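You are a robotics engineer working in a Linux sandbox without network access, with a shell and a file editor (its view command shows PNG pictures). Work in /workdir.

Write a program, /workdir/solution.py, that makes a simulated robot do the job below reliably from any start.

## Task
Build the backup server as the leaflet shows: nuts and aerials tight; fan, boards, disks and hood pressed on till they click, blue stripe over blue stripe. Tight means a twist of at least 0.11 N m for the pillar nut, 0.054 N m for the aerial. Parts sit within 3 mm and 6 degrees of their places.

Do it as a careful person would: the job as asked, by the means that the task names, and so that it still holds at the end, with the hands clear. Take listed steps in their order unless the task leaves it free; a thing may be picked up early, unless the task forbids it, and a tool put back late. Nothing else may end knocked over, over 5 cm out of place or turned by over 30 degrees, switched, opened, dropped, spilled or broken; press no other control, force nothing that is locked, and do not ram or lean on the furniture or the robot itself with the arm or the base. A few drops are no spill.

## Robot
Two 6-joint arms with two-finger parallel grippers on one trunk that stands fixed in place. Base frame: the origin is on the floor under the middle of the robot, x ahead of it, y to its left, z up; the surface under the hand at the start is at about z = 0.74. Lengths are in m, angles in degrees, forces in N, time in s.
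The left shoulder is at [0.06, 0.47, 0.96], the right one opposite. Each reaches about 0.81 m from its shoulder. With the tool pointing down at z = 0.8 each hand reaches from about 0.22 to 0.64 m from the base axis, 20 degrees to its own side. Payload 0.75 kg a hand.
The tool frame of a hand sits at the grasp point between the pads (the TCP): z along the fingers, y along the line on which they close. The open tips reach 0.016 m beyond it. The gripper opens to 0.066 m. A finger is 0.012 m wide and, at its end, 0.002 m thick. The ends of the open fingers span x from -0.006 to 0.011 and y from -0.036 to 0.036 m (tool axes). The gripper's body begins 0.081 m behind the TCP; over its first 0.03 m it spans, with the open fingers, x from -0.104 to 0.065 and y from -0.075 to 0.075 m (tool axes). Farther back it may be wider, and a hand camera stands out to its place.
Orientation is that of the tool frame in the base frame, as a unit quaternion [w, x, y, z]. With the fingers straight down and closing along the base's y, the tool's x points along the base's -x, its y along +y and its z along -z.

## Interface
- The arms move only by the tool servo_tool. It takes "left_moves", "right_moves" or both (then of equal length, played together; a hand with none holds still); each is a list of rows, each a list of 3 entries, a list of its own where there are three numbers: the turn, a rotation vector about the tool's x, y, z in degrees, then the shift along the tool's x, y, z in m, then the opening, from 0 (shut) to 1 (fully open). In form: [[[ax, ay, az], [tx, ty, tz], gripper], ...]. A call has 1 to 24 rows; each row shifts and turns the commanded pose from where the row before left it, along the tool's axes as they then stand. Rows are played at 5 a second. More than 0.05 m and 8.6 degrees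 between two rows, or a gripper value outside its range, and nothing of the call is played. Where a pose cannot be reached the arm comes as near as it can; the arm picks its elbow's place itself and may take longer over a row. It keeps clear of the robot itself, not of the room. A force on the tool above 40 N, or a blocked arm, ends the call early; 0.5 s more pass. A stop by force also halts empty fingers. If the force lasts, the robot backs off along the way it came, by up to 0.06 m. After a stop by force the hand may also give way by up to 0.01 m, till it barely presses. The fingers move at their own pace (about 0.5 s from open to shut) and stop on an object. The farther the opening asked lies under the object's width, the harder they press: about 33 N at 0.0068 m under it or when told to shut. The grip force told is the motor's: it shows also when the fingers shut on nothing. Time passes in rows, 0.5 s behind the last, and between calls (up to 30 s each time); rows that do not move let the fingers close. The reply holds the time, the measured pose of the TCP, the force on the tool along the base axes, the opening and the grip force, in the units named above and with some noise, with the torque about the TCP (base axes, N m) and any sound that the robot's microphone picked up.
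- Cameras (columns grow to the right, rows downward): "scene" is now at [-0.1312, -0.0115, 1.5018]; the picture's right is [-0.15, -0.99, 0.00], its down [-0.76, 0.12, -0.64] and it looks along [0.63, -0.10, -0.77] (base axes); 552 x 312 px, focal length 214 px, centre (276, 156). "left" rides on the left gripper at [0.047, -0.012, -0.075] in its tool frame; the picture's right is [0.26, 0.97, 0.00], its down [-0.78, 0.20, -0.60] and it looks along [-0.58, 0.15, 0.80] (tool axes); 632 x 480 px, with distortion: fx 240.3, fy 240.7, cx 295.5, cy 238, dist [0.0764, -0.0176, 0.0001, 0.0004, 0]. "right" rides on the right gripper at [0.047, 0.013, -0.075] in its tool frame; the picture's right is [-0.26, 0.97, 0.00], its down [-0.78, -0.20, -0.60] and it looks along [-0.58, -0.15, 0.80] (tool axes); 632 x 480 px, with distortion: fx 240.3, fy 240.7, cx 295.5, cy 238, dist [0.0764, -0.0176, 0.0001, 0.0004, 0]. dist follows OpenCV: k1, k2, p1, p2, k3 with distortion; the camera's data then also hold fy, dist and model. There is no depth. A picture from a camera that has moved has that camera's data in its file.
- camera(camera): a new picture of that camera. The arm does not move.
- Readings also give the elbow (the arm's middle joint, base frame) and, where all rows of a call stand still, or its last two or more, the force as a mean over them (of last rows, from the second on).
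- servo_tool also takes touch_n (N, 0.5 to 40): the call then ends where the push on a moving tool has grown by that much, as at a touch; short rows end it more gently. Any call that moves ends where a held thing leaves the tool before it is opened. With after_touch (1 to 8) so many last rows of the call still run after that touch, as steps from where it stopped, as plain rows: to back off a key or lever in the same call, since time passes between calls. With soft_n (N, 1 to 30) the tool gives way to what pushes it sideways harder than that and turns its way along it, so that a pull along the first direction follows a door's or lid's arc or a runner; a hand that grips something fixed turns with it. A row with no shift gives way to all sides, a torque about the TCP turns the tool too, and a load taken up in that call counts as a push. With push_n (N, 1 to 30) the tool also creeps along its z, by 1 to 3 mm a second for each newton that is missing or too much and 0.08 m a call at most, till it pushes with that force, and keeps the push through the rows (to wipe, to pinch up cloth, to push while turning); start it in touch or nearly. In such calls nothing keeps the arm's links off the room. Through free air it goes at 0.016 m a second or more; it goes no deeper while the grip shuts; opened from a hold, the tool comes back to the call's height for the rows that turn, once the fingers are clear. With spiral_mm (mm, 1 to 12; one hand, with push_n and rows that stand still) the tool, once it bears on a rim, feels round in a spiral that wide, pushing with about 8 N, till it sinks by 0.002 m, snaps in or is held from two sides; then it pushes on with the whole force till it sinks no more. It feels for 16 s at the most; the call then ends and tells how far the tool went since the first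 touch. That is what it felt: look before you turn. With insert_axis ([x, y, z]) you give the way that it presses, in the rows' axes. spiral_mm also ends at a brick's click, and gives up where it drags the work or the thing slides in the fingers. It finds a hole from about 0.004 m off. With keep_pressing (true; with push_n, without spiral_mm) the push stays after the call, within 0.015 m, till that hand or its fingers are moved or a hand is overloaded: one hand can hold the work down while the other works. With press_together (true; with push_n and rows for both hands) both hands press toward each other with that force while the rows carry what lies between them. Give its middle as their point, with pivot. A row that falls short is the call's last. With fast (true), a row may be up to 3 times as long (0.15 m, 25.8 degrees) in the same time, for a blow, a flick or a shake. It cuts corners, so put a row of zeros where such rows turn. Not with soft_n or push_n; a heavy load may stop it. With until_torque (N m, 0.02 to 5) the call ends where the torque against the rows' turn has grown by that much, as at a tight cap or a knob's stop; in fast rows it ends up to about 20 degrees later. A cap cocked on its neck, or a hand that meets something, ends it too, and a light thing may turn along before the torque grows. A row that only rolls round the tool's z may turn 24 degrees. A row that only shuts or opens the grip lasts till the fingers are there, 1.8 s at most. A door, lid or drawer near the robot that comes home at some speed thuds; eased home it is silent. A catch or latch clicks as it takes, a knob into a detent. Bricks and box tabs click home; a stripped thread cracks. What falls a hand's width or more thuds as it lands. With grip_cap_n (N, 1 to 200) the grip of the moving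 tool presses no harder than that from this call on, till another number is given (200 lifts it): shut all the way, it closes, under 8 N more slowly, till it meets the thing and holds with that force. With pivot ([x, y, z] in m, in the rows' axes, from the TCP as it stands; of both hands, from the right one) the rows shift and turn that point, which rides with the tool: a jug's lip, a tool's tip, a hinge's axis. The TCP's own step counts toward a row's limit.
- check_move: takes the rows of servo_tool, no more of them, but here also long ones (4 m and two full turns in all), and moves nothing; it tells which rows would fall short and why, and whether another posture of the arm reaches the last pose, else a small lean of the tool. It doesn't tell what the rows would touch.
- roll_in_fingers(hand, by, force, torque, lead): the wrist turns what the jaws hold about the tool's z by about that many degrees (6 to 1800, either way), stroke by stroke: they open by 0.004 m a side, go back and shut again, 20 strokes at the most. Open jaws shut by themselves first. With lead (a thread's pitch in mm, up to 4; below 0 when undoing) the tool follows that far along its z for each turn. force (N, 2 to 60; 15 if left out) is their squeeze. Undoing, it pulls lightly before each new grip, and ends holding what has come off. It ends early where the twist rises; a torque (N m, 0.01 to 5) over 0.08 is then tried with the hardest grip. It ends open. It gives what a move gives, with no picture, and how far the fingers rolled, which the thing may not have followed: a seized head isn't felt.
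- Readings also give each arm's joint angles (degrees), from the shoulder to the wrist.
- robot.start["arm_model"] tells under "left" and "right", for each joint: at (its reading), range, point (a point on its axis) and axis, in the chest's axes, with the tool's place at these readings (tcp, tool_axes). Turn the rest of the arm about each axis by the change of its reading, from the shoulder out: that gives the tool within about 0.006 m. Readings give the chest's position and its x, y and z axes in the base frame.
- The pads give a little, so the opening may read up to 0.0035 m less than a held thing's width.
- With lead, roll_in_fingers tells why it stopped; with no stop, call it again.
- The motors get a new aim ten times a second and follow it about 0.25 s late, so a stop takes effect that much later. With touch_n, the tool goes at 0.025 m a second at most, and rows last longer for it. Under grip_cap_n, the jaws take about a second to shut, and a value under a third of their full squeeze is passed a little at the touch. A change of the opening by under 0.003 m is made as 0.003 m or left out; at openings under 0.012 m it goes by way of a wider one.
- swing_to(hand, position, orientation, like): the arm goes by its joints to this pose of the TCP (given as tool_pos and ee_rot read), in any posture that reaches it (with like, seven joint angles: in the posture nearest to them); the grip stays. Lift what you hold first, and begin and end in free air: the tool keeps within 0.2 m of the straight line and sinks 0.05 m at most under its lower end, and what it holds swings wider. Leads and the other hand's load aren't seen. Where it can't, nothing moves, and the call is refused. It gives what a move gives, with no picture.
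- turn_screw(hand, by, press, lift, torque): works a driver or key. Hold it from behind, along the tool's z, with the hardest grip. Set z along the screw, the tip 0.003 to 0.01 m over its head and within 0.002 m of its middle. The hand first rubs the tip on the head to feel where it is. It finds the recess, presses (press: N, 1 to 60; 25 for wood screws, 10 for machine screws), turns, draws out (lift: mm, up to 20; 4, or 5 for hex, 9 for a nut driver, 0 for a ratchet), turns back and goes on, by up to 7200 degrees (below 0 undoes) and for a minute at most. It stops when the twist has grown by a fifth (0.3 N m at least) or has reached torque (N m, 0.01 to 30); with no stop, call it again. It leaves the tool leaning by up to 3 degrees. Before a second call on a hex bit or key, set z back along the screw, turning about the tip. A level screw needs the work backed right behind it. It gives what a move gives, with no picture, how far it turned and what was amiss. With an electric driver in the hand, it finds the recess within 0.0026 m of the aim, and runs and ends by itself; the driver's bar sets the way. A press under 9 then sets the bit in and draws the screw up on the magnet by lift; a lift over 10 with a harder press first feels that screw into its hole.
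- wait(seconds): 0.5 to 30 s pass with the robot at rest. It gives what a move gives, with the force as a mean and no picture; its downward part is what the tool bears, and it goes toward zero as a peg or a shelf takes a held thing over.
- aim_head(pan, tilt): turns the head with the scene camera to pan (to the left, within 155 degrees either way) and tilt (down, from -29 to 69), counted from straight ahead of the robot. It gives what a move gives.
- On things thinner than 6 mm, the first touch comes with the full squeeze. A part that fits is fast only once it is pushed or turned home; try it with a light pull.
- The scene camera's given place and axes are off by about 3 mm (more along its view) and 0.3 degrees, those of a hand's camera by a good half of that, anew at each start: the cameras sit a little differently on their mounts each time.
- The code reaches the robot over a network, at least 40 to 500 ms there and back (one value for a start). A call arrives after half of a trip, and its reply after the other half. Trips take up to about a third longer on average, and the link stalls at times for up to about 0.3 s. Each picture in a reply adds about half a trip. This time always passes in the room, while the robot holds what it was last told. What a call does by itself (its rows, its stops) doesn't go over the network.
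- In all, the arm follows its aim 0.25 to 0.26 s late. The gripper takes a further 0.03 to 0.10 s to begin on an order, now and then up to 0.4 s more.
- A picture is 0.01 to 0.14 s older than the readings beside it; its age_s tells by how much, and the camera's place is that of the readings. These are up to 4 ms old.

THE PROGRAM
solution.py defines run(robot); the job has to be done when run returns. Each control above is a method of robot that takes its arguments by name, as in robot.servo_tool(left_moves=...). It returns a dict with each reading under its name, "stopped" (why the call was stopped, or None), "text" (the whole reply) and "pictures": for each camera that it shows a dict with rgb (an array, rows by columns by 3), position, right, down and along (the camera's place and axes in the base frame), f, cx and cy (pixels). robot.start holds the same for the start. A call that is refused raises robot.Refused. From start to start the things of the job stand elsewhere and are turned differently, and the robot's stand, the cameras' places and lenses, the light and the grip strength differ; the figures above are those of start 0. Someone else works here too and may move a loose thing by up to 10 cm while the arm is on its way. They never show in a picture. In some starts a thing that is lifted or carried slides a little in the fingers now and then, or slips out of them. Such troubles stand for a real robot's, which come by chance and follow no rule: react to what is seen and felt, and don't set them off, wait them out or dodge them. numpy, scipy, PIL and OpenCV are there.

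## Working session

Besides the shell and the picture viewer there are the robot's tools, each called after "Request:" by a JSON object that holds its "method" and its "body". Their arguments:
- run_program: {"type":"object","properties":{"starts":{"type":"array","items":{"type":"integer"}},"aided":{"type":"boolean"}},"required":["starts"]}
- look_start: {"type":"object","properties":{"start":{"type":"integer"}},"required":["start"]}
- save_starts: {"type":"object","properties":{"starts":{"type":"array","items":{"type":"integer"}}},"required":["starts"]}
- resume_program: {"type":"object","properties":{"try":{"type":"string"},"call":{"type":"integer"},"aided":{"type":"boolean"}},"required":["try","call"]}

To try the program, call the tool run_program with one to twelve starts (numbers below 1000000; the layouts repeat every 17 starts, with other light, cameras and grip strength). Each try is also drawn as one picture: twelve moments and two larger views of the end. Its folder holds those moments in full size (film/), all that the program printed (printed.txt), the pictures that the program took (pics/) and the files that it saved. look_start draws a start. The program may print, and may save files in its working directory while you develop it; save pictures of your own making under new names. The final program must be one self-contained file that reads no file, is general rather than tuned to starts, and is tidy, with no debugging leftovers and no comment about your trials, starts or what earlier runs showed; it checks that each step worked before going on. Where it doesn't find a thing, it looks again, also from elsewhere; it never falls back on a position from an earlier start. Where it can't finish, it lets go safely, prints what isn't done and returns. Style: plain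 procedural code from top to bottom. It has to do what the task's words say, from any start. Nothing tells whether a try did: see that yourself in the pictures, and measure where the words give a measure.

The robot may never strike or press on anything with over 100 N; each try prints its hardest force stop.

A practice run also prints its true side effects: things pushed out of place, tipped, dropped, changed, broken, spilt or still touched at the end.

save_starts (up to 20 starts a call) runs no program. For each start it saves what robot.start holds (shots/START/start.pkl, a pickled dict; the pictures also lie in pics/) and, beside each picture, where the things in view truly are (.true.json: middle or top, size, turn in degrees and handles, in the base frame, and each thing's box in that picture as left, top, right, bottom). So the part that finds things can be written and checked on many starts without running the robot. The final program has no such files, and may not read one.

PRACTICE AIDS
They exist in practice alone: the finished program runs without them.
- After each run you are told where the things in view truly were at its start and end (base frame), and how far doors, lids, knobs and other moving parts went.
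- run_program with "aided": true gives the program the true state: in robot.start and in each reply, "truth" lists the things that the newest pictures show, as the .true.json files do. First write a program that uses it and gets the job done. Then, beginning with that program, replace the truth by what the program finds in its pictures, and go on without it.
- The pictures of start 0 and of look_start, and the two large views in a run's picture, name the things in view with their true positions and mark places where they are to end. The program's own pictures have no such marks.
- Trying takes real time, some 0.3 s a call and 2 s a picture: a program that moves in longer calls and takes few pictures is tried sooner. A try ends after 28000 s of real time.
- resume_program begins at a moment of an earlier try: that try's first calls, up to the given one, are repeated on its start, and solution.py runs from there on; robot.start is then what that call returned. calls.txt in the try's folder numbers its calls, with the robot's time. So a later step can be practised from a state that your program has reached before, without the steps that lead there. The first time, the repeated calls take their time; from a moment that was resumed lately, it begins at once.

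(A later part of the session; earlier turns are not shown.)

```bash
cd /workdir && cat src/55_case.py src/60_handling.py src/65_ways.py
```

```text
# ---------------------------------------------------------------- planning where the case is worked on

# What it costs to change the grip on a part by setting it down, and to slide the case once more.
HOP_TOLLS = {"aerial": 2.5, "hood": 30, "wireless card": 30, "memory": 30, "disk": 30}
SLIDE_TOLL = 0.8


def in_case(name):
    """A part's seat in the case's frame."""
    return np.eye(4) if name == "case" else in_case(SEATS[name][0]) @ SEATS[name][1]


def reach_costs(poses, hand, tools):
    """For each pose of the case, how hard it is for a hand to reach the best of these poses over it."""
    wrists = [poses[:, :3, :3] @ apply(tool, -HAND_LENGTH * Z) + poses[:, :3, 3] for tool in tools]
    spare = 0.588 - norm(np.array(wrists) - SHOULDERS[hand]).min(0)
    return np.where(spare > -0.017, 0.5 * np.maximum(1 - spare / 0.025, 0) ** 2 + np.maximum(-spare, 0) / 0.002, 30)


def work_costs(poses, names):
    """For each pose of the case, how hard it is to fit these parts there, going by the arms' reach."""
    total = np.zeros(len(poses))
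    for name in names:
        kind = kind_of(name)
        grips, seats = GRIPS[kind], above(in_case(name), HEADROOM.get(kind, 10) * MM) @ seat_turns(name)[::2 if kind in RODS else 1]
        now, toll = picking_costs(name)[1].min(0), HOP_TOLLS.get(kind, 1.2)
        if now.min() > 1.5 and kind in RODS and pose_of(name)[2, 3] < TABLE_Z + 0.01:
            total += 5 * np.maximum(1 - footprint_room("case", poses, distance_from(covered(name, 0))) / 0.06, 0)
        now = np.minimum(now, np.minimum(toll + now.min(1, keepdims=True), toll + 1.3))
        total += np.min([now[h, i:i + 2].min() + 2 * np.sin(grips[i]["lean"] * DEG) ** 2 + reach_costs(poses, hand, seats @ grips[i]["pose"])
                         for i in range(0, len(grips), 2) if grips[i]["fits"] for h, hand in enumerate(HANDS)], axis=0)
        if kind == "aerial":
            total += np.min([reach_costs(poses, hand, seats[:1] @ grips[0]["pose"]) for hand in HANDS], axis=0)
    return total


def movable_parts():
    """The small parts that lie loose on the table and are not hard to pick up."""
    return [name for name in SEATS if name not in LARGE and NODES[name]["parent"] is None and picking_costs(name)[1].min() < 1.5]


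def blocked(case, name):
    """True if something would be in the way of fitting a part once the case stands at this pose."""
    costs = fitting_costs_at(case, name)
    return not np.isfinite((costs + picking_costs(name)[1].min(0) if kind_of(name) in EDGE_ON else costs).min())


def best_stand(poses, scores, names):
    """The number of the best pose for the case, counting the parts that could not be fitted there."""
    tried = {}
    while len(tried) < 25 and scores.min() < min(tried.values(), default=np.inf):
        best = scores.argmin()
        tried[best] = scores[best] + sum(6 * 0.8 ** i * blocked(poses[best], name) for i, name in enumerate(names))
        scores = np.where(np.abs((poses - poses[best]) * (0.1, 0.1, 0, 1)).max((1, 2)) < 0.012, np.inf, scores)
    return min(tried, key=tried.get)


def plan_case_path(names, stay_toll=-SLIDE_TOLL):
    """The poses through which to slide the case to the best place for fitting these parts."""
    start, first, loose = pose_of("case"), (36, 28, 0), movable_parts()
    grid = np.stack(np.meshgrid(start[0, 3] + np.arange(-36, 17) * 0.008, start[1, 3] + np.arange(-28, 29) * 0.008,
                                heading(start) + np.arange(72) * 5 * DEG, indexing="ij"), -1)
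    poses = frame(turn(Z, grid[..., 2]), np.concatenate([grid[..., :2], np.full_like(grid[..., 2:], TABLE_Z)], -1))
    gaps = footprint_room("case", poses, room_map(["case"] + loose + list(HANDS), 0.012))
    tolls = np.where(gaps >= np.clip(gaps[first], 0.001, 0.006), 0.03 + 0.2 * np.maximum(1 - gaps / 0.016, 0) ** 2, np.inf)
    tolls[[0, -1]] = tolls[:, [0, -1]] = np.inf
    in_way, free = np.zeros(tolls.shape), np.isfinite(tolls)
    for name in loose:
        in_way[free] += footprint_room("case", poses[free], np.where(covered(name, 0.016), 0.0, 1.0)) == 0
    tolls += 0.02 * in_way
    spent, before = np.full(tolls.shape, np.inf), None
    spent[first] = 0
    moves = [(axis, way) for axis in range(3) for way in SIDES]
    while not np.array_equal(spent, before):
        before = spent
        for axis, way in moves:
            spent = np.minimum(spent, np.roll(spent, way, axis) + tolls * (1.5 if axis == 2 else 1))
    open_nodes = np.argwhere(np.isfinite(spent))
    index = tuple(open_nodes.T)
    scores = spent[index] + 0.7 * in_way[index] + 10 * np.minimum(tolls[index], 0.25) + work_costs(poses[index], names)
    scores += np.where(spent[index] == 0, stay_toll, max(stay_toll, 0) * (spent[index] < 0.1))
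    path = [open_nodes[best_stand(poses[index], scores, names)]]
    while spent[tuple(path[0])] > 0:
        around = [(path[0] + way * np.eye(3, dtype=int)[axis]) % spent.shape for axis, way in moves]
        path.insert(0, min(around, key=lambda node: spent[tuple(node)]))
    path = grid[tuple(np.array(path).T)]
    path[:, 2] = np.unwrap(path[:, 2])
    for _ in range(6):
        path[1:-1] = (path[:-2] + 2 * path[1:-1] + path[2:]) / 4
    return np.array([flat(*node) for node in path])


def room_beside(path):
    """For each cell of the table, how far it is from the way of the case."""
    return distance_from(np.any([covered("case", 0, pose) for pose in path], axis=0))


def fitting_costs_at(case, name):
    """The costs of fitting a part once the case stands at this pose."""
    here, NODES["case"]["pose"] = NODES["case"]["pose"], case
    costs = fitting_costs(name)
    NODES["case"]["pose"] = here
    return costs


def case_grip_costs(path):
    """The cost of each grip of each hand on the case along this path; endless where a fitted part is in the way."""
    grips = GRIPS["case"]
    free = unblocked("case") & [(grip["pads"][2, 3] > 0.1) == in_place("hood") for grip in grips]
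    costs = grip_costs("case", path, free) + [np.sin(grip["lean"] * DEG) ** 2 for grip in grips]
    return costs + np.array([[np.inf if held_by(hand) else 0] for hand in HANDS])


# ---------------------------------------------------------------- taking and leaving

# The case is drawn with most of its weight taken off the table. The waist is soft, so its aim goes ahead.
DRAWING_HEIGHT, WAIST_LEAD = 5 * MM, 4 * DEG


def reach_for(hand, pose, pivot=np.zeros(3)):
    joints = readings_for(hand, pose, pivot)
    if joint_room(joints) < -4 * DEG:
        raise OutOfReach("a place is beyond the " + hand + " hand's reach")
    return joints


def holding(hand, pose):
    """The joint readings at which the held part has this pose."""
    in_hand = NODES[held_by(hand)]["pose"]
    return reach_for(hand, pose @ inverse(in_hand), in_hand[:3, 3])


def close_on(hand, name, grip):
    """Shuts the fingers, and breaks off if what they meet is not as wide as this grip should be."""
    set_width(hand, 0)
    if not max(0.2 * grip["width"], grip["width"] - 4.5 * MM) < ARMS[hand]["width"] < grip["width"] + 2.5 * MM:
        set_width(hand, max(grip["opening"], ARMS[hand]["width"] + 6 * MM))
        grip["cost"] += 0.3
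        SESSION["misses"].append((name, pose_of(name)[:3, 3]))
        lose(name)


def roomy_opening(name, tool, grip):
    """The opening that keeps the fingers farthest from both the thing and its neighbours."""
    if name == "case" or abs(tool[2, 1]) > 0.05:
        return grip["opening"]
    widths = np.minimum(grip["opening"] + np.arange(0, 11, 2) * MM, FULL_WIDTH)
    return max(widths, key=lambda width: min(clearance(above(tool, 2 * MM), hand_balls(width), [name], table=False), (width - grip["width"]) / 2))


def height_to_clear(name, tool, width):
    """How far the hand must be over its grip to be clear of everything, should it stray sideways."""
    heights = np.arange(15, 91, 3) * MM
    strays = frame(p=heights[:, None, None] * Z + 6 * MM * circle(6))
    clear = clearance(strays @ tool, hand_balls(width), table=False).min(1) > 5 * MM
    return heights[clear.argmax()] if clear.any() else 0.045


def pick(hand, name, stance, grip):
    """Closes the hand on a thing."""
    offset = inverse(pose_of(name)) @ stance
    tool = offset @ grip["pose"]
    opening = roomy_opening(name, pose_of(name) @ tool, grip)
    height = height_to_clear(name, pose_of(name) @ tool, opening)
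    park(other(hand))
    set_width(hand, opening)
    travel(hand, raised(hand, reach_for(hand, pose_of(name) @ tool), height + 0.025))
    loosen(root_of(name), creep(0.5, 0.3))
    look_round(look(hand, name), root_of(name))
    move(hand, [raised(hand, reach_for(hand, pose_of(name) @ tool), height)], 8 * MM)
    look(hand, name)
    goal = reach_for(hand, pose_of(name) @ tool)
    settle(hand, raised(hand, goal, height), 2.5 * MM)
    move(hand, [goal], 6 * MM, free=False)
    if norm(jacobian(hand, goal)[:3] @ (goal - ARMS[hand]["joints"])) > 7 * MM:
        raise Trouble("the fingers do not get round the " + name)
    settle(hand, goal, 0.9 * MM if kind_of(name) in RODS else 1.3 * MM)
    close_on(hand, name, grip)
    SESSION["origins"][name] = dict(NODES[name])
    reframe(name, offset)
    attach(name, hand)
    loosen(name, spread_about(grip["pads"], (0.7, 1.5, 0.7), (2, 0.8 if stance[2, 2] > 0.99 else 2, 2)))
    insist(hand, name, inverse(grip["pose"]), spread_about(grip["pads"], (30, 0.15, 30), (0.5, 60, 0.5)))
    ARMS[hand].update(grip=grip, load=WEIGHTS.get(kind_of(name), 0.0))
    SESSION["dim"].discard(name)


def on_table(name, shifts):
    """Takes in that a thing stands flat on the table."""
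    pose = pose_of(name)
    insist(None, name, flat(pose[0, 3], pose[1, 3], heading(pose)), spread((300, 300, shifts), (0.1, 0.1, 300)))


def let_go(hand, parent):
    """Opens the hand and leaves the part with this parent."""
    relax(hand)
    attach(held_by(hand), parent)
    ARMS[hand]["load"] = 0.0
    set_width(hand, ARMS[hand]["grip"]["opening"])


def back_off(hand, name):
    """Lifts the open hand clear of a part."""
    top, tips = apply(pose_of(name), balls_of(name)[:, :3])[:, 2].max(), apply(pose_of(hand), TIP)[2]
    rise(hand, max(0.04, top - tips + 0.01))


def leave(hand, target):
    """Takes the held thing straight to this place on the table and lets it go there."""
    name, goal = held_by(hand), holding(hand, above(target, 4 * MM))
    move(hand, [goal], 6 * MM)
    settle(hand, goal, 1.5 * MM)
    glide(hand, holding(hand, above(target, -2 * MM)), 6)
    let_go(hand, None)
    loosen(name, spread(1.5, 3))
    if target[2, 2] > 0.99:
        on_table(name, 0.3)
    back_off(hand, name)
    look(hand, name)


def put(hand, target):
    travel(hand, raised(hand, holding(hand, target), 0.03))
    look_round(look(hand))
    leave(hand, target)


def square_up(hand):
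    """Presses the lower edge of the held card on the table. That sets it level and tells how far it has slid."""
    name = held_by(hand)
    poses, tolls = (v.reshape(-1, *v.shape[2:]) for v in resting_places(name, room_map([name])))
    costs = grip_costs(name, poses, [grip is ARMS[hand]["grip"] for grip in GRIPS[kind_of(name)]])[:, HANDS.index(hand)].min(1)
    target = poses[(costs + tolls + norm(poses[:, :2, 3] - pose_of(name)[:2, 3])).argmin()]
    travel(hand, raised(hand, holding(hand, target), 0.025))
    for height in np.arange(15, -6, -5) * MM:
        if pose_of(name)[2, 3] - TABLE_Z < height + 8 * MM or height > 14 * MM:
            glide(hand, holding(hand, above(target, height)), 3)
    for force in (12, 20, 2):
        glide(hand, holding(hand, above(target, pose_of(name)[2, 3] - TABLE_Z)), 2, force)
    loosen(name, spread((0.1, 0.1, 10), 0.1))
    insist(None, name, above(pose_of(name), TABLE_Z - pose_of(name)[2, 3]), spread((300, 300, 0.3), 300))


def release_case(hand):
    """Lets the case down where it is."""
    pose = pose_of("case")
    ARMS[hand]["load"] = 0.0
    glide(hand, readings_for(hand, flat(pose[0, 3], pose[1, 3], heading(pose)) @ ARMS[hand]["grip"]["pose"]), 6)
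    let_go(hand, None)
    loosen("case", spread(3.0, 2.5))
    on_table("case", 0.2)
    rise(hand, 0.05)
    look(hand, "case")


def draw_case(path):
    """Draws the case along these poses, as far as one hold allows. Gives the rest of the path."""
    gain = np.arange(len(path))[:, None, None] - 8 * np.maximum.accumulate(case_grip_costs(path), 0)
    if not np.isfinite(gain[1:].max()):
        raise Trouble("the case is out of reach")
    last, h, g = np.unravel_index(gain[1:].argmax(), gain[1:].shape)
    hand, grip, ahead = HANDS[h], GRIPS["case"][g], np.zeros(6)
    pick(hand, "case", pose_of("case"), grip)
    ARMS[hand]["load"] = 5.0 if abs(grip["pads"][:2, 3]).max() < 0.05 else 3.0
    for step in list(range(3, last - 1, 5)) + [last + 1] * 2:
        goal = readings_for(hand, above(path[step], DRAWING_HEIGHT) @ grip["pose"])
        glide(hand, goal + ahead, 8)
        loosen("case", spread_about(grip["pads"], 1.5, 2.5))
        look(hand, "case")
        ahead[0] = np.clip(ahead[0] + 0.7 * (goal - ARMS[hand]["joints"])[0], -WAIST_LEAD, WAIST_LEAD)
        if norm(path[step][:3, 3] - pose_of("case")[:3, 3]) > 0.05:
            grip["cost"] += 0.3
            release_case(hand)
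            return None
    release_case(hand)
    return path[last + 1:]


# ---------------------------------------------------------------- bringing things to where they are needed

def hop(name, fitting, room=None):
    """Takes a part and, unless that grip serves to fit it, sets it down where a better one is to be had."""
    stance, hand, grip, target = next_hop(name, fitting, room)
    if held_by(hand) != name:
        pick(hand, name, stance, grip)
        rise(hand, 0.03)
        look(hand)
    if target is not None:
        put(hand, target)


def set_down(name):
    hop(name, fitting_costs(name), room_map([name]))


def shifts_of(neighbour, name):
    """The small shifts open to a part's neighbour: what it then costs to take the part, the hand, the grip and the place."""
    here, options = pose_of(neighbour), []
    shifts = frame(p=np.vstack([0.02 * circle(12), 0.035 * circle(12)]))
    targets = (shifts[:, None] @ here @ spin(Z, np.array([-10, 0, 10]) * DEG)).reshape(-1, 4, 4)
    targets = targets[footprint_room(neighbour, targets, room_map([neighbour])) > 6 * MM]
    for target in targets:
        costs = grip_costs(neighbour, np.array([here, target]), unblocked(neighbour)).max(0)
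        NODES[neighbour]["pose"] = target
        h, g = np.unravel_index(costs.argmin(), costs.shape)
        options.append((picking_costs(name)[1].min() + 0.2 * costs.min(), HANDS[h], GRIPS[kind_of(neighbour)][g], target))
        NODES[neighbour]["pose"] = here
    return options


def make_room(name):
    """Where the fingers hardly get at a part, shifts what hems it in."""
    options = [option + (thing,) for thing in ("peg holder", "hood", "fan", "heat sink")
               if thing in NODES and NODES[thing]["parent"] is None and not rides_on(name, thing) and thing not in SESSION["origins"]
               and shape_gaps(shape_of(thing), between(thing, name)[None, :3, 3], 0)[0] < 0.08 for option in shifts_of(thing, name)]
    cost, hand, grip, target, thing = min(options, key=lambda option: option[0], default=[np.inf] * 5)
    if cost < picking_costs(name)[1].min() - 0.5:
        pick(hand, thing, pose_of(thing), grip)
        leave(hand, target)


def askew(hand):
    """True if the held part needs a new grip: it has slid between the pads, or the fingertips would touch down before it."""
    name, grip = held_by(hand), ARMS[hand]["grip"]
    off = to_twist(inverse(grip["pads"]) @ grip["pose"] @ NODES[name]["pose"] @ grip["pads"])
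    shifts, turns = (2.5 * MM, 4 * DEG) if kind_of(name) in RODS else (6 * MM, 10 * DEG)
    loose = name in ("heat sink", "fan") and abs(off[2]) > shifts
    deep = name == "processor" and apply(between(name, hand), FINGER_BALLS[:, :3])[:, 2].min() < -1.1 * MM
    return kind_of(name) not in EDGE_ON + LARGE and (abs(off[0]) > shifts or abs(off[4]) > turns or loose or deep)


def fetch(name):
    """Takes a part in a grip that serves to fit it. Gives the hand."""
    for hand in HANDS:
        if held_by(hand) not in (None, name):
            set_down(held_by(hand))
    if picking_costs(name)[1].min() > 1.8:
        make_room(name)
    for _ in range(7):
        hop(name, fitting_costs(name))
        hand = holder_of(name)
        if hand and askew(hand):
            set_down(name)
        elif hand:
            return hand
    raise Trouble("the " + name + " does not come to hand")


def clear_way(path):
    """Moves the parts that lie in the way of the case."""
    beside, now = room_beside(path), room_beside(path[:1])
    held = [name for name in map(held_by, HANDS) if name and name != "hood" and kind_of(name) not in EDGE_ON]
    for name in held + sorted(movable_parts(), key=lambda name: kind_of(name) in RODS):
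        gap, start = (footprint_room(name, pose_of(name), room) for room in (beside, now))
        if name in held or gap < min(0.012, start - 0.002):
            hop(name, fitting_costs_at(path[-1], name), np.minimum(beside - 0.008, room_map([name])))


def bring_case(names, stay_toll=-SLIDE_TOLL):
    """Draws the case to where these parts can be fitted."""
    for _ in range(5):
        path = plan_case_path(names, stay_toll)
        if len(path) > 1:
            clear_way(path)
        while path is not None and len(path) > 1:
            path = draw_case(path)
        if path is not None:
            return
        stay_toll = -SLIDE_TOLL
    raise Trouble("the case does not come along")
```

```bash
cd /workdir && cat t13.py t5.py ed.py lg.sh && cat exp/dev.py exp/fitlog.py && cat pushes.py && sed -n 1,40p src/20_shapes.py
```

```text
from t5 import *
SESSION.update(origins={},misses=[],dim=set(),astray=set()); [ARMS.setdefault(h,dict(width=0.066)) for h in HANDS]
note_hands()
run='055_start73'
V=[view_at(run,c) for c in (8,11,14,17,23,26,29)]
calibrate(V)
for name in LARGE+('fan','heat sink','nut 1'): print(name,search(name,V,rests_of(name)[:1]))
name='nut 2'; rest=rests_of(name)[0]
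print(pose_of('nut 1')[:3,3]/MM)
for places in likely_places(name,V,rest,3):
    print('place',places[0][:3,3]/MM)
    tops=[on_top(name,p,rest) for p in places]; places=[t for t in tops if t[2,3]>TABLE_Z+4*MM]+places
    lay(name,places[0],rest,4,9)
    for view in best_first(V,name)[:2]:
        for place in places:
            lay(name,place,rest,4,9); fit=fit_thing(recall(view),name)
            if fit:
                NODES[name]['pose']=P=pose_of(view['hand']+' camera')@fit['pose']
                print('  ',V.index(view) if 0 else '',place[2,3].round(3),round(heading(place)/DEG),'share %.2f n %d out %.2f'%(fit['share'],len(fit['edges']['points']),stands_out(view,name)),P[:3,3]/MM,np.arccos(P[2,2])/DEG)
places=likely_places(name,V,rest,1)[0]; lay(name,places[1],rest,4,9)
for view in best_first(V,name)[:2]:
    lay(name,places[1],rest,4,9); fit=fit_thing(recall(view),name); NODES[name]['pose']=pose_of(view['hand']+' camera')@fit['pose']
    eye = inverse(pose_of(recall(view)["hand"] + " camera"))
    points = apply(eye @ pose_of(name), np.outer(np.linspace(0.1, 0.9, 12), shape_of(name)["high"] * Z)[:, None] + 2 * MM * circle(4)).reshape(-1,3)
    (depth, there, _), (behind, gone, _) = (cast(points / points[:, 2:], bodies_in(view, but), eye[:3, 2]) for but in (None, name))
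    raw=sample(view["image"], project(view, points)[None])[0] / view["gain"]
    print(depth[::8],behind[::8],there[::8],gone[::8],raw[::8],tint(raw)[::8],tint(there)[0],tint(gone)[0],sep='\n')
import sys,glob,pickle
from full import *
from rp import picfile
from sv import loadpic
np.set_printoptions(precision=1,suppress=True,linewidth=200)
def state(run,ck):
    n,d,a,s,c=pickle.load(open(glob.glob('runs/'+run+'*')[0]+'/ck_%s.pkl'%ck,'rb')); NODES.clear(); NODES.update(n); DOUBT[:]=d; ARMS.update(a); SESSION.update(s)
    b=SESSION['bare']; SESSION['near']=0.14+0.003*np.flatnonzero((b>0).any(1))[0]; return c
def view_at(run,c):
    f=picfile(run,c); h=f.split('_')[-1].split('.')[0]
    v=make_view(loadpic(f.replace('.png',''))); v.update(hand=h,width=ARMS[h]['width'],joints=joints_for(h,v['told']@inverse(MOUNTS[h]))); return recall(v)
if __name__=='__main__':
  for run,ck,name in (('047_start51','setback1','case'),('047_start51','setback2','case'),('047_start54','setback2','case'),('047_start54','setback6','hood')):
    c=state(run,ck); v=view_at(run,c); f=fit_thing(v,name); print(run,c,name,'%.2f'%f['share'],len(f['edges']['points']),f['twist']/np.r_[[MM]*3,[DEG]*3],np.sqrt(np.diag(np.linalg.inv(f['told']+f['trust'])))/np.r_[[MM]*3,[DEG]*3])
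    if name=='case':
        notice(v,'case'); f=fit_thing(v,'hood',slip('right' if holder_of('hood')=='right' else 'left',1.5,2)); print('   hood','%.2f'%f['share'],len(f['edges']['points']),f['twist']/np.r_[[MM]*3,[DEG]*3])
def edit(p,*pairs):
    import glob
    p=glob.glob('/workdir/src/'+p+'*')[0] if not p.startswith('/') else p
    s=open(p).read()
    for o,n in pairs:
        assert o in s,o
        s=s.replace(o,n)
    open(p,'w').write(s)
def cut(p,a,b,new):
    import glob
    p=glob.glob('/workdir/src/'+p+'*')[0] if not p.startswith('/') else p
    s=open(p).read(); i=s.index(a); j=s.index(b,i) if b else len(s)
    open(p,'w').write(s[:i]+new+s[j:])
#!/bin/bash
# lg.sh RUN from to [all]
f=$(ls -d runs/$1*)/log.txt
if [ -z "$4" ]; then
awk -F'[][]' -v a=$2 -v b=$3 '$2>=a && $2<=b' $f | grep -v "see .* True share 0.[5-9].*surprise [0-2]" | grep -v "let_go\|next_hop\|plan_case_path \.\|step_back\|  roll " | sed 's/  */ /g; s/array(//g' | cut -c1-150
else awk -F'[][]' -v a=$2 -v b=$3 '$2>=a && $2<=b' $f | sed 's/  */ /g; s/array(//g' | cut -c1-150; fi
# ---- development harness (not part of the final program)
import pickle, time, os
_LOG=[None]; _N=[0]; _TRUTH={}
KIND={'server case':'case','server hood':'hood','slotted holder':'card holder','peg holder':'peg holder','cooling fan':'fan','pillar nut':'nut','heat sink':'heat sink','processor':'processor','aerial':'aerial','hard disk':'disk','memory module':'memory','wireless card':'wireless card'}
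np.set_printoptions(precision=2,suppress=True,linewidth=200)
def log(*a):
    if _LOG[0] is None: _LOG[0]=open('log.txt','a')
    _LOG[0].write(' '.join(map(str,('[%d]'%_N[0],)+a))+'\n'); _LOG[0].flush()
def say(*a): log(*a); print(*a)
def tw(T): t=to_twist(T); return np.round(np.r_[t[:3]/MM,t[3:]/DEG],1)
class Spy:
    def __init__(s,r): s.r=r; s.start=r.start; s.Refused=r.Refused
    def __getattr__(s,k):
        def f(**kw):
            _N[0]+=1; rep=getattr(s.r,k)(**kw)
            if rep.get('truth') is not None and rep.get('pictures'): _TRUTH['now']=rep['truth']
            lines=[l for l in rep.get('text','').replace('. ','.\n').split('\n') if any(w in l.lower() for w in ('click','snap','thud','crack','sound','heard','left the','slid','slip'))]
            if rep.get('stopped') or lines: log('   <%s>'%k,rep.get('stopped'),lines)
            return rep
        return f
def save(tag):
    pickle.dump((NODES,DOUBT,ARMS,{k:v for k,v in SESSION.items() if k!='robot'},_N[0]),open('ck_%s.pkl'%tag.replace(' ','_'),'wb')); log('CHECKPOINT',tag,'call',_N[0])
def load(robot,path):
    n,d,a,s,c=pickle.load(open(path,'rb')); NODES.update(n); DOUBT[:]=d; ARMS.update(a)
    for h in HANDS:
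        ARMS[h].setdefault('drift',np.zeros(6))
        if held_by(h): ARMS[h]['grip']=next(g for g in GRIPS[kind_of(held_by(h))] if np.allclose(g['pose'],ARMS[h]['grip']['pose']))
    pass; SESSION.update(dict(astray=set(),dim=set(),origins={},misses=[]),**s); SESSION.update(robot=Spy(robot),heard=""); _N[0]=c
def truth(name):
    ts=[t for t in _TRUTH.get('now',[]) if KIND.get(t['name'])==kind_of(name)]
    if not ts or name not in NODES: return None
    c=apply(pose_of(name),(shape_of(name)['low']+shape_of(name)['high'])/2); t=min(ts,key=lambda t:norm(t['centre']-c))
    return 'true %s yaw %s tilt %s est-true %s'%(t['centre'],t['yaw'],t['tilt'],np.round((c-t['centre'])/MM,0))
_notice=notice; _take_view=take_view; _fit_thing=fit_thing; _LAST={}
def fit_thing(view,name,*a,**k):
    _LAST['fit']=f=_fit_thing(view,name,*a,**k); return f
def notice(view,name,*a,**k):
    r=_notice(view,name,*a,**k); f=_LAST['fit']
    if view.get('call')==_N[0] and not SESSION.get('quiet'):
        log('   see',name,r,f and 'share %.2f n %d surprise %.1f %s'%(f['share'],len(f['edges']['points']),f['surprise'],np.round(np.r_[f['twist'][:3]/MM,f['twist'][3:]/DEG],1)))
        if f:
            im=view.setdefault('drawn',cv2.resize(view['rgb'][...,::-1],None,fx=2,fy=2,interpolation=cv2.INTER_CUBIC)); e=f['edges']
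            for p,w in zip(project(view,apply(f['pose'],e['points'])),edge_misfit(view,e,f['pose'],1.0)[1]):
                cv2.circle(im,tuple(int(v) for v in np.round((p+0.5)*16-4)),8,(0,255,0) if w>0.3 else (255,0,255),-1,cv2.LINE_AA,3)
            cv2.imwrite('see_%04d.jpg'%_N[0],im)
    return r
def take_view(hand):
    v=_take_view(hand); v['call']=_N[0]; return v
def state(h): a=ARMS[h]; return 'F %s T %s w %.1f sq %.0f'%(a['force'],a['torque'],a['width']/MM,a['squeeze'])
def _wrap(fname,after=None):
    f=globals()[fname]
    def g(*a,**k):
        d=lambda x: x if isinstance(x,str) else ('lean %s w %.0f at %s'%(x['lean'],x['width']/MM,np.round(x['pads'][:3,3]/MM)) if isinstance(x,dict) else (np.round(np.r_[x[:3,3]/MM,heading(x)/DEG,np.arccos(np.clip(x[2,2],-1,1))/DEG]).astype(int) if getattr(x,'shape',0)==(4,4) else (x if np.isscalar(x) else '.')))
        log(fname,*[d(x) for x in a]); t=time.time(); r=f(*a,**k)
        if after: log('  ',fname,'done %.0fs'%(time.time()-t),after(*a))
        return r
    globals()[fname]=g
_wrap('pick',lambda h,n,*a:(state(h),tw(NODES[n]['pose']@ARMS[h]['grip']['pose'])))
_wrap('put',lambda h,*a:state(h)); _wrap('let_go',lambda h,*a:state(h)); _wrap('plan_case_path',lambda *a:''); _wrap('next_hop',lambda *a:'')
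def rel(n,seat): t=off_seat(n,seat); return np.round(np.r_[t[:3]/MM,t[3:]/DEG],1)
def inhand(h): return tw(NODES[held_by(h)]['pose']@ARMS[h]['grip']['pose']) if held_by(h) else None
_roll=roll
def roll(h,angle,*a):
    r=_roll(h,angle,*a); log('     roll %.0f twist %.2f w %.1f'%(angle/DEG,twist_on(h),ARMS[h]['width']/MM)); return r
_push=push_down
def push_down(h,seat,height,force,*a):
    r=_push(h,seat,height,force,*a); n=held_by(h); log('     push to %.1f %dN ->'%(height/MM,force),rel(n,SEATS[n][1])[:3],np.round(r[3:]/DEG,1),state(h)); return r
_watch=watch
def watch(h):
    n=held_by(h); a=rel(n,SEATS[n][1]); _watch(h); log('   WATCH',n,a,'->',rel(n,SEATS[n][1]))
_wrap('square_up',lambda h:inhand(h)); _wrap('start_thread',lambda h,s:state(h)); _wrap('take_again',lambda h,n,*a:(state(h),np.round(between(h,n)[:3,3]/MM,1),truth(n)))
_wrap('line_up',lambda h,*a:inhand(h)); [_wrap(k,lambda n,v:n in NODES and (NODES[n]['parent'],np.round(pose_of(n)[:3,3]/MM),np.round(pose_of(n)[2,2],2),truth(n))) for k in ('find_small','find_large')]; _wrap('lose');  _wrap('set_down'); _wrap('step_back')
_wrap('draw_case',lambda p:(tw(inverse(pose_of('case'))@p[-1]),truth('case')))
_look=look
def look(h,*n):
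    v=_look(h,*n); k=held_by(h)
    if k=='case': T=pose_of(k); log('     carrying',np.round(np.r_[T[:3,3]/MM,heading(T)/DEG,T[2,:2]/DEG],1),inhand(h),'load %.1f'%ARMS[h]['load'],state(h),truth(k))
    elif k: log('     held',k,inhand(h),truth(k))
    return v
_move=move; MOVES=[]
def move(h,stops,pace=0.03,free=True):
    import inspect
    q0=ARMS[h]['joints'].copy(); sl=ARMS[h]['slack'].copy(); _move(h,stops,pace,free); a=ARMS[h]
    e=jacobian(h,stops[-1])[:3]@(a['joints']-stops[-1])
    with open('moves.pkl','ab') as f: pickle.dump(dict(n=_N[0],hand=h,start=([q0]+stops)[-2],q0=q0,goal=stops[-1],aim=a['aim'].copy(),got=a['joints'].copy(),slack=sl,load=a['load'],wrench=on_part(h,stops[-1],a['load']*Z),held=held_by(h),free=free,pace=pace,by=inspect.stack()[1].function),f)
_build_in=build_in
def build_in(n):
    t=time.time(); c=_N[0]; r=_build_in(n); log('BUILT',n,r,'calls',_N[0]-c,'real %.0f'%(time.time()-t),truth(n)); save('done '+n); return r
_print=print
_SET=[0]; MAXSET=[8]
def print(*a):
    log('PRINT',*a); _print('[%d]'%_N[0],*a)
    if str(a[0]).startswith('Setback'):
        _SET[0]+=1; save('setback%d'%_SET[0])
        if _SET[0]>=MAXSET[0]: raise RuntimeError('too many setbacks')
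def say(*a): print(*a)
_wake=wake_arms
def wake_arms(r): _wake(Spy(r))
_survey=first_survey
def first_survey(): _survey(); save('survey')
_run=run
def run(r):
    try: _run(r)
    except RuntimeError as e: _print('ABORT',e)
_close=close_on
def close_on(h,n,g):
    try: _close(h,n,g)
    except Trouble: log('   MISSED',n,'wanted %.1f'%(g['width']/MM),_W[0]); raise
_W=[None]; _sw=set_width
def set_width(h,w):
    _sw(h,w)
    if w==0: _W[0]=state(h)
import sys,re,glob
kind=sys.argv[1]
for pat in sys.argv[2:]:
  for f in sorted(glob.glob('runs/%s*/log.txt'%pat)):
    cur=None; out=[]
    for l in open(f):
        m=re.match(r'\[(\d+)\] pick \w+ ([a-z ]+?)( \d)? \[',l)
        if m:
            if out and cur and cur.startswith(kind): print(f[5:-8],cur,' '.join(out))
            cur=m.group(2)+(m.group(3) or ''); out=[]; n=m.group(1); cur+='@'+n
        m=re.search(r'push to ([-\d.]+) (\d+)N -> \[(.*?)\]',l)
        if m:
            v=[float(x) for x in m.group(3).split()]; out.append('%sN(%.1f,%.1f|%.1f)'%(m.group(2),*v))
        if 'line_up l' in l or 'line_up r' in l: out.append('L')
        if 'square_up l' in l or 'square_up r' in l: out.append('SQ')
        if 'snap' in l or 'click' in l and 'PRINT' not in l: out.append('*')
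    if out and cur and cur.startswith(kind): print(f[5:-8],cur,' '.join(out))


# ---------------------------------------------------------------- solids

# Colour of a face that looks up, colour of one that looks sideways, and how far its brightness may stray.
LOOKS = {
    "table": ((175, 177, 170), (175, 177, 170), 25),
    "floor": ((45, 45, 48), (45, 45, 48), 100),
    "black": ((52, 52, 52), (20, 20, 20), 8),
    "board": ((38, 92, 58), (25, 70, 38), 8),
    "dark": ((22, 22, 22), (15, 15, 15), 5),
    "gold": ((195, 160, 70), (195, 160, 70), 10),
    "white": ((195, 193, 175), (75, 78, 62), 10),
    "blue": ((45, 72, 125), (18, 38, 68), 5),
    "red": ((150, 42, 42), (105, 25, 25), 10),
    "wood": ((180, 142, 98), (110, 80, 48), 10),
    "hood": ((122, 130, 143), (58, 58, 60), 10),
    "grey": ((78, 78, 78), (26, 26, 26), 8),
    "brass": ((165, 130, 35), (135, 105, 20), 30),
    "steel": ((190, 190, 190), (115, 115, 112), 60),
    "lid": ((205, 205, 205), (40, 80, 52), 30),
    "azure": ((70, 100, 170), (30, 45, 90), 8),
    "fins": ((60, 60, 60), (105, 105, 102), 50),
    "chip": ((45, 42, 40), (45, 38, 30), 10),
    "green": ((62, 135, 90), (25, 70, 38), 12),
    "soot": ((32, 32, 32), (32, 32, 32), 8),
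    "finger": ((22, 22, 22), (22, 22, 22), 10),
}


def block(x, y, half_x, half_y, z0, z1, look, seen=1.0):
    """A box, in mm. `seen` is the share of its edges to look for; with 0 it only hides what lies behind it."""
    return [dict(middle=np.array([x, y, (z0 + z1) / 2]) * MM, half=np.array([half_x, half_y, (z1 - z0) / 2]) * MM,
                 look=look, seen=seen, taper=None)]


def rod(x, y, radius, z0, z1, look, seen=1.0, taper=1.0):
    return [dict(block(x, y, radius, radius, z0, z1, look, seen)[0], taper=taper)]
```

```bash
cd /workdir && cat src/30_vision.py src/35_world.py
```

```text
# ---------------------------------------------------------------- pictures

# Shadows change brightness but not colour, so a change of colour counts for more.
COLOUR_FIRST = (1.8 * np.eye(3) - 1.1 / 3).astype(np.float32)


def make_view(picture):
    image = cv2.GaussianBlur(picture["rgb"].astype(np.float32), (0, 0), 0.6)
    axes = Rotation.from_matrix(np.array([picture["right"], picture["down"], picture["along"]]).T).as_matrix()
    return dict(rgb=picture["rgb"], image=image, told=frame(axes, picture["position"]),
                focal=np.array([picture["f"], picture.get("fy", picture["f"])]),
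                centre=np.array([picture["cx"], picture["cy"]]), dist=np.array(picture.get("dist", [0.0] * 5), float),
                gain=np.percentile(image[::4, ::4].reshape(-1, 3), 88, axis=0) / LOOKS["table"][0])


def project(view, points):
    """Pixels of points that are given in the camera's frame."""
    k1, k2, p1, p2, k3 = view["dist"]
    depth = np.maximum(points[..., 2], 1e-3)
    x, y = points[..., 0] / depth, points[..., 1] / depth
    r2 = np.minimum(x * x + y * y, 3.5)
    scale = 1 + r2 * (k1 + r2 * (k2 + r2 * k3))
    return np.stack([x * scale + 2 * p1 * x * y + p2 * (r2 + 2 * x * x),
                     y * scale + 2 * p2 * x * y + p1 * (r2 + 2 * y * y)], -1) * view["focal"] + view["centre"]


def in_picture(view, pixels, margin=3):
    rows, columns = view["image"].shape[:2]
    return ((pixels >= margin) & (pixels < np.array([columns, rows]) - 1 - margin)).all(-1)


def sample(image, pixels):
    pixels = np.clip(pixels, -1e4, 1e4).astype(np.float32)
    return cv2.remap(image, pixels[..., 0], pixels[..., 1], cv2.INTER_LINEAR, borderMode=cv2.BORDER_REPLICATE)


def cast(rays, bodies, up):
    """What rays from the camera meet first: depth, colour and how far that may stray.

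    bodies: (shape, pose in the camera's frame). up: the vertical in the camera's frame.
    """
    depth = np.full(len(rays), np.inf)
    colour = np.tile(np.array(LOOKS["table"][0], float), (len(rays), 1))
    stray = np.full(len(rays), float(LOOKS["table"][2]))
    for shape, pose in bodies:
        eye = inverse(pose)[:3, 3]
        ways = rays @ pose[:3, :3]
        ways[np.abs(ways) < 1e-9] = 1e-9
        a, b = (shape["low"] - eye) / ways, (shape["high"] - eye) / ways
        near = np.flatnonzero(np.maximum(np.minimum(a, b).max(1), 0) < np.maximum(a, b).min(1))
        if not len(near):
            continue
        normals = shape["planes"][:, :3].astype(np.float32)
        facing = ways[near].astype(np.float32) @ normals.T
        facing[np.abs(facing) < 1e-9] = 1e-9
        reach = -(normals @ eye + shape["planes"][:, 3]).astype(np.float32) / facing
        entries = np.where(facing < 0, reach, -np.inf)
        enter = np.maximum.reduceat(entries, shape["first"], axis=1)
        leave = np.minimum.reduceat(np.where(facing > 0, reach, np.inf), shape["first"], axis=1)
        enter[(enter > leave) | (enter < 0)] = np.inf
        solid, hit = enter.argmin(1), enter.min(1)
        first = hit < depth[near]
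        face = (entries[first] == hit[first, None]).argmax(1)
        level = np.clip(normals[face] @ (up @ pose[:3, :3]), 0, 1)[:, None]
        looks = shape["looks"][solid[first]]
        depth[near[first]] = hit[first]
        colour[near[first]] = looks[:, :3] * level + looks[:, 3:6] * (1 - level)
        stray[near[first]] = looks[:, 6]
    return depth, colour, stray


def visible_edges(view, shape, pose, bodies, up, spacing=4.0, most=500):
    """Edge points of a shape that the picture should show, with the change of colour across each."""
    points, steps, owner = [shape["points"]], [shape["steps"]], [shape["owner"]]
    for i, solid in enumerate(shape["solids"]):
        if solid["seen"] and solid["taper"] is not None:
            outline = rod_outline(solid, inverse(pose)[:3, 3])
            points, steps, owner = points + [outline[0]], steps + [outline[1]], owner + [np.full(len(outline[0]), i)]
    points, steps, owner = np.vstack(points), np.vstack(steps), np.concatenate(owner)
    seen = apply(pose, points)
    pixels = project(view, seen)
    length = norm(project(view, apply(pose, points + steps)) - pixels)
    length *= in_picture(view, pixels) & (seen[:, 2] > 0.015)
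    density = shape["seen"][owner]
    share = np.minimum(length / max(spacing, length @ density / (5 * most)), 1) * density
    keep = np.flatnonzero(np.diff(np.floor(np.cumsum(share)), prepend=0) > 0)
    rays = seen[keep] / seen[keep, 2:]
    clear = cast(rays, bodies, up)[0] > seen[keep, 2] - 0.4 * MM
    keep, rays = keep[clear], rays[clear]
    way = steps[keep] @ pose[:3, :3].T
    way = unit(way - rays * way[:, 2:])
    aside = np.c_[-way[:, 1], way[:, 0], np.zeros(len(way))] / view["focal"][0]
    depth, colour, stray = (v.reshape(4, len(keep), *v.shape[1:]) for v in
                            cast(np.vstack([rays + aside * d for d in (-0.6, 0.6, -2, 2)]), bodies, up))
    sharp, wide, stray = colour[1] - colour[0], colour[3] - colour[2], np.hypot(stray[0], stray[1])
    change = (sharp + wide) / 2
    good = (norm(sharp) > 22) & (norm(change) > 22) & ((sharp * wide).sum(1) > 0.3 * norm(sharp) ** 2)
    good &= depth[:2].min(0) > seen[keep, 2] * 0.96
    good &= depth[2:].min(0) > seen[keep, 2] * 0.85
    keep = keep[good]
    return dict(points=points[keep], steps=steps[keep], owner=owner[keep], change=change[good] * view["gain"],
                signed=norm(change[good]) > 1.9 * stray[good])


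def edge_pixels(view, edges, pose):
    pixels = project(view, apply(pose, edges["points"]))
    way = unit(project(view, apply(pose, edges["points"] + 0.2 * edges["steps"])) - pixels)
    return pixels, np.c_[-way[:, 1], way[:, 0]]


def edge_answer(edges, slope):
    """How well colour slopes (edge, trial, rgb) agree with the change expected at each edge; 1 is in full."""
    change, slope = edges["change"] @ COLOUR_FIRST, slope @ COLOUR_FIRST
    size = norm(change)[:, None]
    along = np.einsum("etc,ec->et", slope, change) / size
    along = np.where(edges["signed"][:, None], along, np.abs(along))
    return np.maximum(along, 0) ** 2 / (norm(slope) + 1e-6) / (0.075 * size + 4)


def find_edges(view, edges, pose, reach):
    """Adds to `edges` the best few places across each at which the picture shows such a change."""
    pixels, normals = edge_pixels(view, edges, pose)
    offsets = np.arange(-reach - 1, reach + 1.01, 0.5)
    line = pixels[:, None] + offsets[:, None] * normals[:, None]
    way = np.c_[normals[:, 1], -normals[:, 0]][:, None]
    profile = sum(sample(view["image"], line + way * d) for d in (-1.0, 0.0, 1.0)) / 3
    answer = edge_answer(edges, profile[:, 2:] - profile[:, :-2])
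    left, middle, right = answer[:, :-2], answer[:, 1:-1], answer[:, 2:]
    peaks = np.where((middle > left) & (middle >= right) & (middle > 0.25), middle, 0)
    places = offsets[2:-2] + 0.25 * (left - right) / np.minimum(left + right - 2 * middle, -1e-6)
    best = np.argsort(-peaks, axis=1)[:, :4]
    strength = np.take_along_axis(peaks, best, 1)
    edges.update(pixels=pixels, normals=normals, places=np.take_along_axis(places, best, 1),
                 strength=np.tanh(strength) * np.sqrt(strength / (strength[:, :1] + 1e-9)))


def edge_misfit(view, edges, pose, width):
    """Each edge's distance to its likeliest match, its weight, and how a twist of the shape changes that distance."""
    seen = apply(pose, edges["points"])
    pixels = project(view, seen)
    gaps = edges["places"] - ((pixels - edges["pixels"]) * edges["normals"]).sum(1)[:, None]
    weights = edges["strength"] / (1 + (gaps / width) ** 2) ** 2
    best = weights.argmax(1)[:, None]
    slope = np.stack([((project(view, seen + axis * 1e-5) - pixels) * edges["normals"]).sum(1) / 1e-5
                      for axis in pose[:3, :3].T], 1)
    return (np.take_along_axis(gaps, best, 1)[:, 0], np.take_along_axis(weights, best, 1)[:, 0],
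            np.c_[slope, np.cross(edges["points"], slope)])


def slopes(view):
    """Colour slopes along the columns and the rows, smoothed for a coarse search."""
    if "slopes" not in view:
        smooth = cv2.GaussianBlur(view["image"], (0, 0), 0.9)
        view["slopes"] = [cv2.Sobel(smooth, cv2.CV_32F, dx, 1 - dx, scale=0.18) for dx in (1, 0)]
    return view["slopes"]


def score_poses(view, edges, poses, most=130):
    """For each pose of the shape, the share of its edges that the picture bears out."""
    edges = {key: value[::max(1, len(value) // most)] for key, value in edges.items()}
    scores = []
    for batch in np.array_split(np.asarray(poses, np.float32), len(poses) // 1500 + 1):
        seen = np.einsum("tij,ej->eti", batch[:, :3, :3], edges["points"], optimize=True) + batch[:, :3, 3]
        pixels = project(view, seen)
        way = np.einsum("tij,ej->eti", batch[:, :3, :3], edges["steps"], optimize=True)
        way = unit(way[..., :2] - seen[..., :2] * way[..., 2:] / seen[..., 2:])
        across, down = (sample(slope, pixels) for slope in slopes(view))
        answer = edge_answer(edges, down * way[..., :1] - across * way[..., 1:])
        scores.append((np.tanh(answer) * in_picture(view, pixels)).mean(0))
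    return np.concatenate(scores)


def moved_poses(pose, twists):
    steps = np.tile(np.eye(4), (len(twists), 1, 1))
    steps[:, :3, :3] = Rotation.from_rotvec(twists[:, 3:]).as_matrix()
    steps[:, :3, 3] = twists[:, :3]
    return pose @ steps


def likely_twists(view, edges, pose, doubt, count=4):
    """Tries a grid over the three ways in which the doubt moves the edges most, and gives the best few twists."""
    values, vectors = np.linalg.eigh(doubt)
    root = vectors * np.sqrt(np.maximum(values, 0))
    pixels, normals = edge_pixels(view, edges, pose)
    effect = np.stack([((project(view, apply(pose @ from_twist(way * 0.01), edges["points"])) - pixels) * normals).sum(1)
                       for way in root.T], 1) * 100
    sizes, ways = np.linalg.svd(effect / np.sqrt(len(effect)), full_matrices=False)[1:]
    pitch = max(1.3, (np.prod(np.maximum(6 * sizes[:3], 1.3)) / 9000) ** (1 / 3))
    axes = [np.arange(-int(3 * size / pitch), int(3 * size / pitch) + 1) * pitch for size in sizes[:3]]
    grid = np.stack(np.meshgrid(*axes), -1).reshape(-1, 3)
    grid = grid[norm(grid / sizes[:3]) <= 3.01]
    twists = (grid / sizes[:3]) @ ways[:3] @ root.T
    scores = score_poses(view, edges, moved_poses(pose, twists)) - 0.004 * norm(grid / sizes[:3]) ** 2
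    best = []
    while len(best) < count and scores.max() > (0.8 * top if best else -1):
        i = scores.argmax()
        top = top if best else scores[i]
        best.append(twists[i])
        scores[norm(grid - grid[i]) < 2.2 * pitch] = -1
    return best


def settle_twist(view, edges, pose, twist, trust, reach):
    """Pulls the shape's edges onto the picture's. Gives the twist, what the picture says about it, and the share found."""
    find_edges(view, edges, pose @ from_twist(twist), reach)
    worth = min(1.0, 150 / len(edges["points"])) / 0.7 ** 2
    for width in [w for w in (4, 3, 2, 1.5, 1.2, 1, 1) if w < reach]:
        gaps, weights, slope = edge_misfit(view, edges, pose @ from_twist(twist), width)
        told = slope.T @ (slope * weights[:, None]) * worth
        twist = twist + np.linalg.solve(told + trust, slope.T @ (weights * gaps) * worth - trust @ twist)
    return twist, told, weights.mean()


def fit_shape(view, shape, pose, doubt, bodies, up):
    """Finds a shape near `pose` (camera frame), with `doubt` the covariance of the twist that takes it to the truth."""
    edges = visible_edges(view, shape, pose, bodies + [(shape, pose)], up, spacing=3.0)
    if len(edges["points"]) < 12:
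        return None
    trust = np.linalg.inv(doubt)
    trials = [settle_twist(view, dict(edges), pose, twist, trust, 5) for twist in likely_twists(view, edges, pose, doubt)]
    twist = max(trials, key=lambda t: t[2] - 0.003 * t[0] @ trust @ t[0])[0]
    found = pose @ from_twist(twist)
    edges = visible_edges(view, shape, found, bodies + [(shape, found)], up, spacing=3.0)
    if len(edges["points"]) < 12:
        return None
    twist, told, share = settle_twist(view, edges, pose, twist, trust, 3)
    return dict(twist=twist, told=told, trust=trust, share=share, edges=edges, pose=pose @ from_twist(twist),
                surprise=np.sqrt(twist @ trust @ twist))


# ---------------------------------------------------------------- what is known of the room

# Hands, cameras and things hang in one tree of frames. One Kalman filter holds the doubt about all of them,
# and about the offsets of the joints, by which a hand truly lies some degrees from where it is read.

MOUNTS = {"left": from_twist(np.array([0.04705, -0.01249, -0.07465, -0.54422, -0.41868, 1.26413])),
          "right": from_twist(np.array([0.04719, 0.01224, -0.07577, -0.44837, -0.58196, 1.75971]))}
STATES = [hand + part for hand in HANDS for part in ("", " joints", " camera")] + list(THINGS)
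SLOT = {name: slice(6 * i, 6 * i + 6) for i, name in enumerate(STATES)}
DOUBT = np.zeros((6 * len(STATES), 6 * len(STATES)))
NODES = {}


def spread(shifts, turns):
    """The covariance of a twist, from its deviations in mm and degrees."""
    return np.diag(np.r_[np.ones(3) * shifts * MM, np.ones(3) * turns * DEG] ** 2)


def spread_about(centre, shifts, turns):
    """The same, where the deviations are given along and about the axes of the frame `centre`."""
    return adjoint(centre) @ spread(shifts, turns) @ adjoint(centre).T


WOBBLE = spread(0.9, 0.3)
MOUNT_DOUBT = spread((1.2, 1.2, 2.3), 0.22)
OFFSETS_DOUBT = np.diag((np.array([1.2, 0.5, 0.5, 2.5, 2.0, 2.5]) * DEG) ** 2)


def note(name, parent, pose, doubt):
    """Starts afresh with a thing that lies at `pose` in its parent's frame."""
    NODES[name] = dict(parent=parent, pose=pose)
    DOUBT[SLOT[name]] = DOUBT[:, SLOT[name]] = 0
    loosen(name, doubt)


def loosen(name, doubt):
    DOUBT[SLOT[name], SLOT[name]] += doubt


def pose_of(name):
    if name is None:
        return np.eye(4)
    node = NODES[name]
    if name in HANDS:
        return tool_pose(name, node["joints"] + node["offsets"]) @ node["pose"]
    return pose_of(node["parent"]) @ node["pose"]


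def between(base, name):
    return inverse(pose_of(base)) @ pose_of(name)


def sway(name):
    """How the filter's states move a frame, as a twist in that frame."""
    slope = np.zeros((6, len(DOUBT)))
    if name is None:
        return slope
    node = NODES[name]
    if name in HANDS:
        slope[:, SLOT[name + " joints"]] = np.kron(np.eye(2), pose_of(name)[:3, :3].T) @ jacobian(name, node["joints"] + node["offsets"])
    else:
        slope = adjoint(inverse(node["pose"])) @ sway(node["parent"])
    slope[:, SLOT[name]] += np.eye(6)
    return slope


def sway_between(base, name):
    return sway(name) - adjoint(between(name, base)) @ sway(base)


def doubt_between(base, name):
    slope = sway_between(base, name)
    return slope @ DOUBT @ slope.T


def learn(base, name, told, pull):
    """Takes in a measure of one frame from another: its information matrix, and that times the twist measured."""
    slope = sway_between(base, name)
    gain = DOUBT @ slope.T @ np.linalg.inv(np.eye(6) + told @ slope @ DOUBT @ slope.T)
    change = gain @ pull
    DOUBT[:] -= gain @ told @ slope @ DOUBT
    DOUBT[:] = (DOUBT + DOUBT.T) / 2
    for key, node in NODES.items():
        node["pose"] = node["pose"] @ from_twist(change[SLOT[key]])
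    for hand in HANDS:
        NODES[hand]["offsets"] = NODES[hand]["offsets"] + change[SLOT[hand + " joints"]]


def insist(base, name, pose, doubt):
    """Takes in that a thing lies at `pose` in the frame of `base`, give or take `doubt`."""
    told = np.linalg.inv(doubt)
    learn(base, name, told, told @ to_twist(between(name, base) @ pose))


def attach(name, parent):
    """From now on the thing moves with this parent."""
    change = np.eye(len(DOUBT))
    change[SLOT[name]] = sway_between(parent, name)
    DOUBT[:] = change @ DOUBT @ change.T
    NODES[name].update(pose=between(parent, name), parent=parent)


def reframe(name, offset):
    """Moves a thing's frame by this offset, with its doubt."""
    change = np.eye(len(DOUBT))
    change[SLOT[name], SLOT[name]] = adjoint(inverse(offset))
    DOUBT[:] = change @ DOUBT @ change.T
    NODES[name]["pose"] = NODES[name]["pose"] @ offset


def rides_on(name, base):
    return name == base or (name in NODES and rides_on(NODES[name]["parent"], base))


def root_of(name):
    """The thing that this one rides on and that itself stands on the table or is in a hand."""
    parent = NODES[name]["parent"]
    return root_of(parent) if parent in THINGS else name


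def in_place(name):
    return name in NODES and NODES[name]["parent"] == SEATS[name][0]


def held_by(hand):
    return next((name for name in THINGS if name in NODES and NODES[name]["parent"] == hand), None)


def holder_of(name):
    return next((hand for hand in HANDS if held_by(hand) == name), None)


def other(hand):
    return HANDS[1 - HANDS.index(hand)]


def stand_at(hand, joints):
    """Notes new joint readings. The farther the hand has gone, the less its small stray is still the same."""
    node = NODES[hand]
    gone = norm(to_twist(inverse(tool_pose(hand, node["joints"])) @ tool_pose(hand, joints)) * (1, 1, 1, 0.12, 0.12, 0.12))
    kept = np.exp(-(gone / 0.2) ** 1.5)
    DOUBT[SLOT[hand]] *= kept
    DOUBT[:, SLOT[hand]] *= kept
    loosen(hand, (1 - kept ** 2) * WOBBLE)
    node.update(joints=joints, pose=from_twist(kept * to_twist(node["pose"])))


def readings_for(hand, pose, pivot=np.zeros(3)):
    """The joint readings at which the hand truly has this pose (or these poses)."""
    return joints_for(hand, within_reach(hand, pose @ inverse(NODES[hand]["pose"]), pivot)) - NODES[hand]["offsets"]


def beliefs():
    return {name: dict(node) for name, node in NODES.items()}, DOUBT.copy()


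def believe(nodes, doubt):
    NODES.clear()
    NODES.update({name: dict(node) for name, node in nodes.items()})
    DOUBT[:] = doubt


def note_hands():
    NODES.clear()
    for hand in HANDS:
        note(hand, None, np.eye(4), WOBBLE)
        note(hand + " camera", hand, MOUNTS[hand], MOUNT_DOUBT)
        NODES[hand].update(joints=np.zeros(6), offsets=np.zeros(6))
        DOUBT[SLOT[hand + " joints"]] = DOUBT[:, SLOT[hand + " joints"]] = 0
        loosen(hand + " joints", OFFSETS_DOUBT)
```

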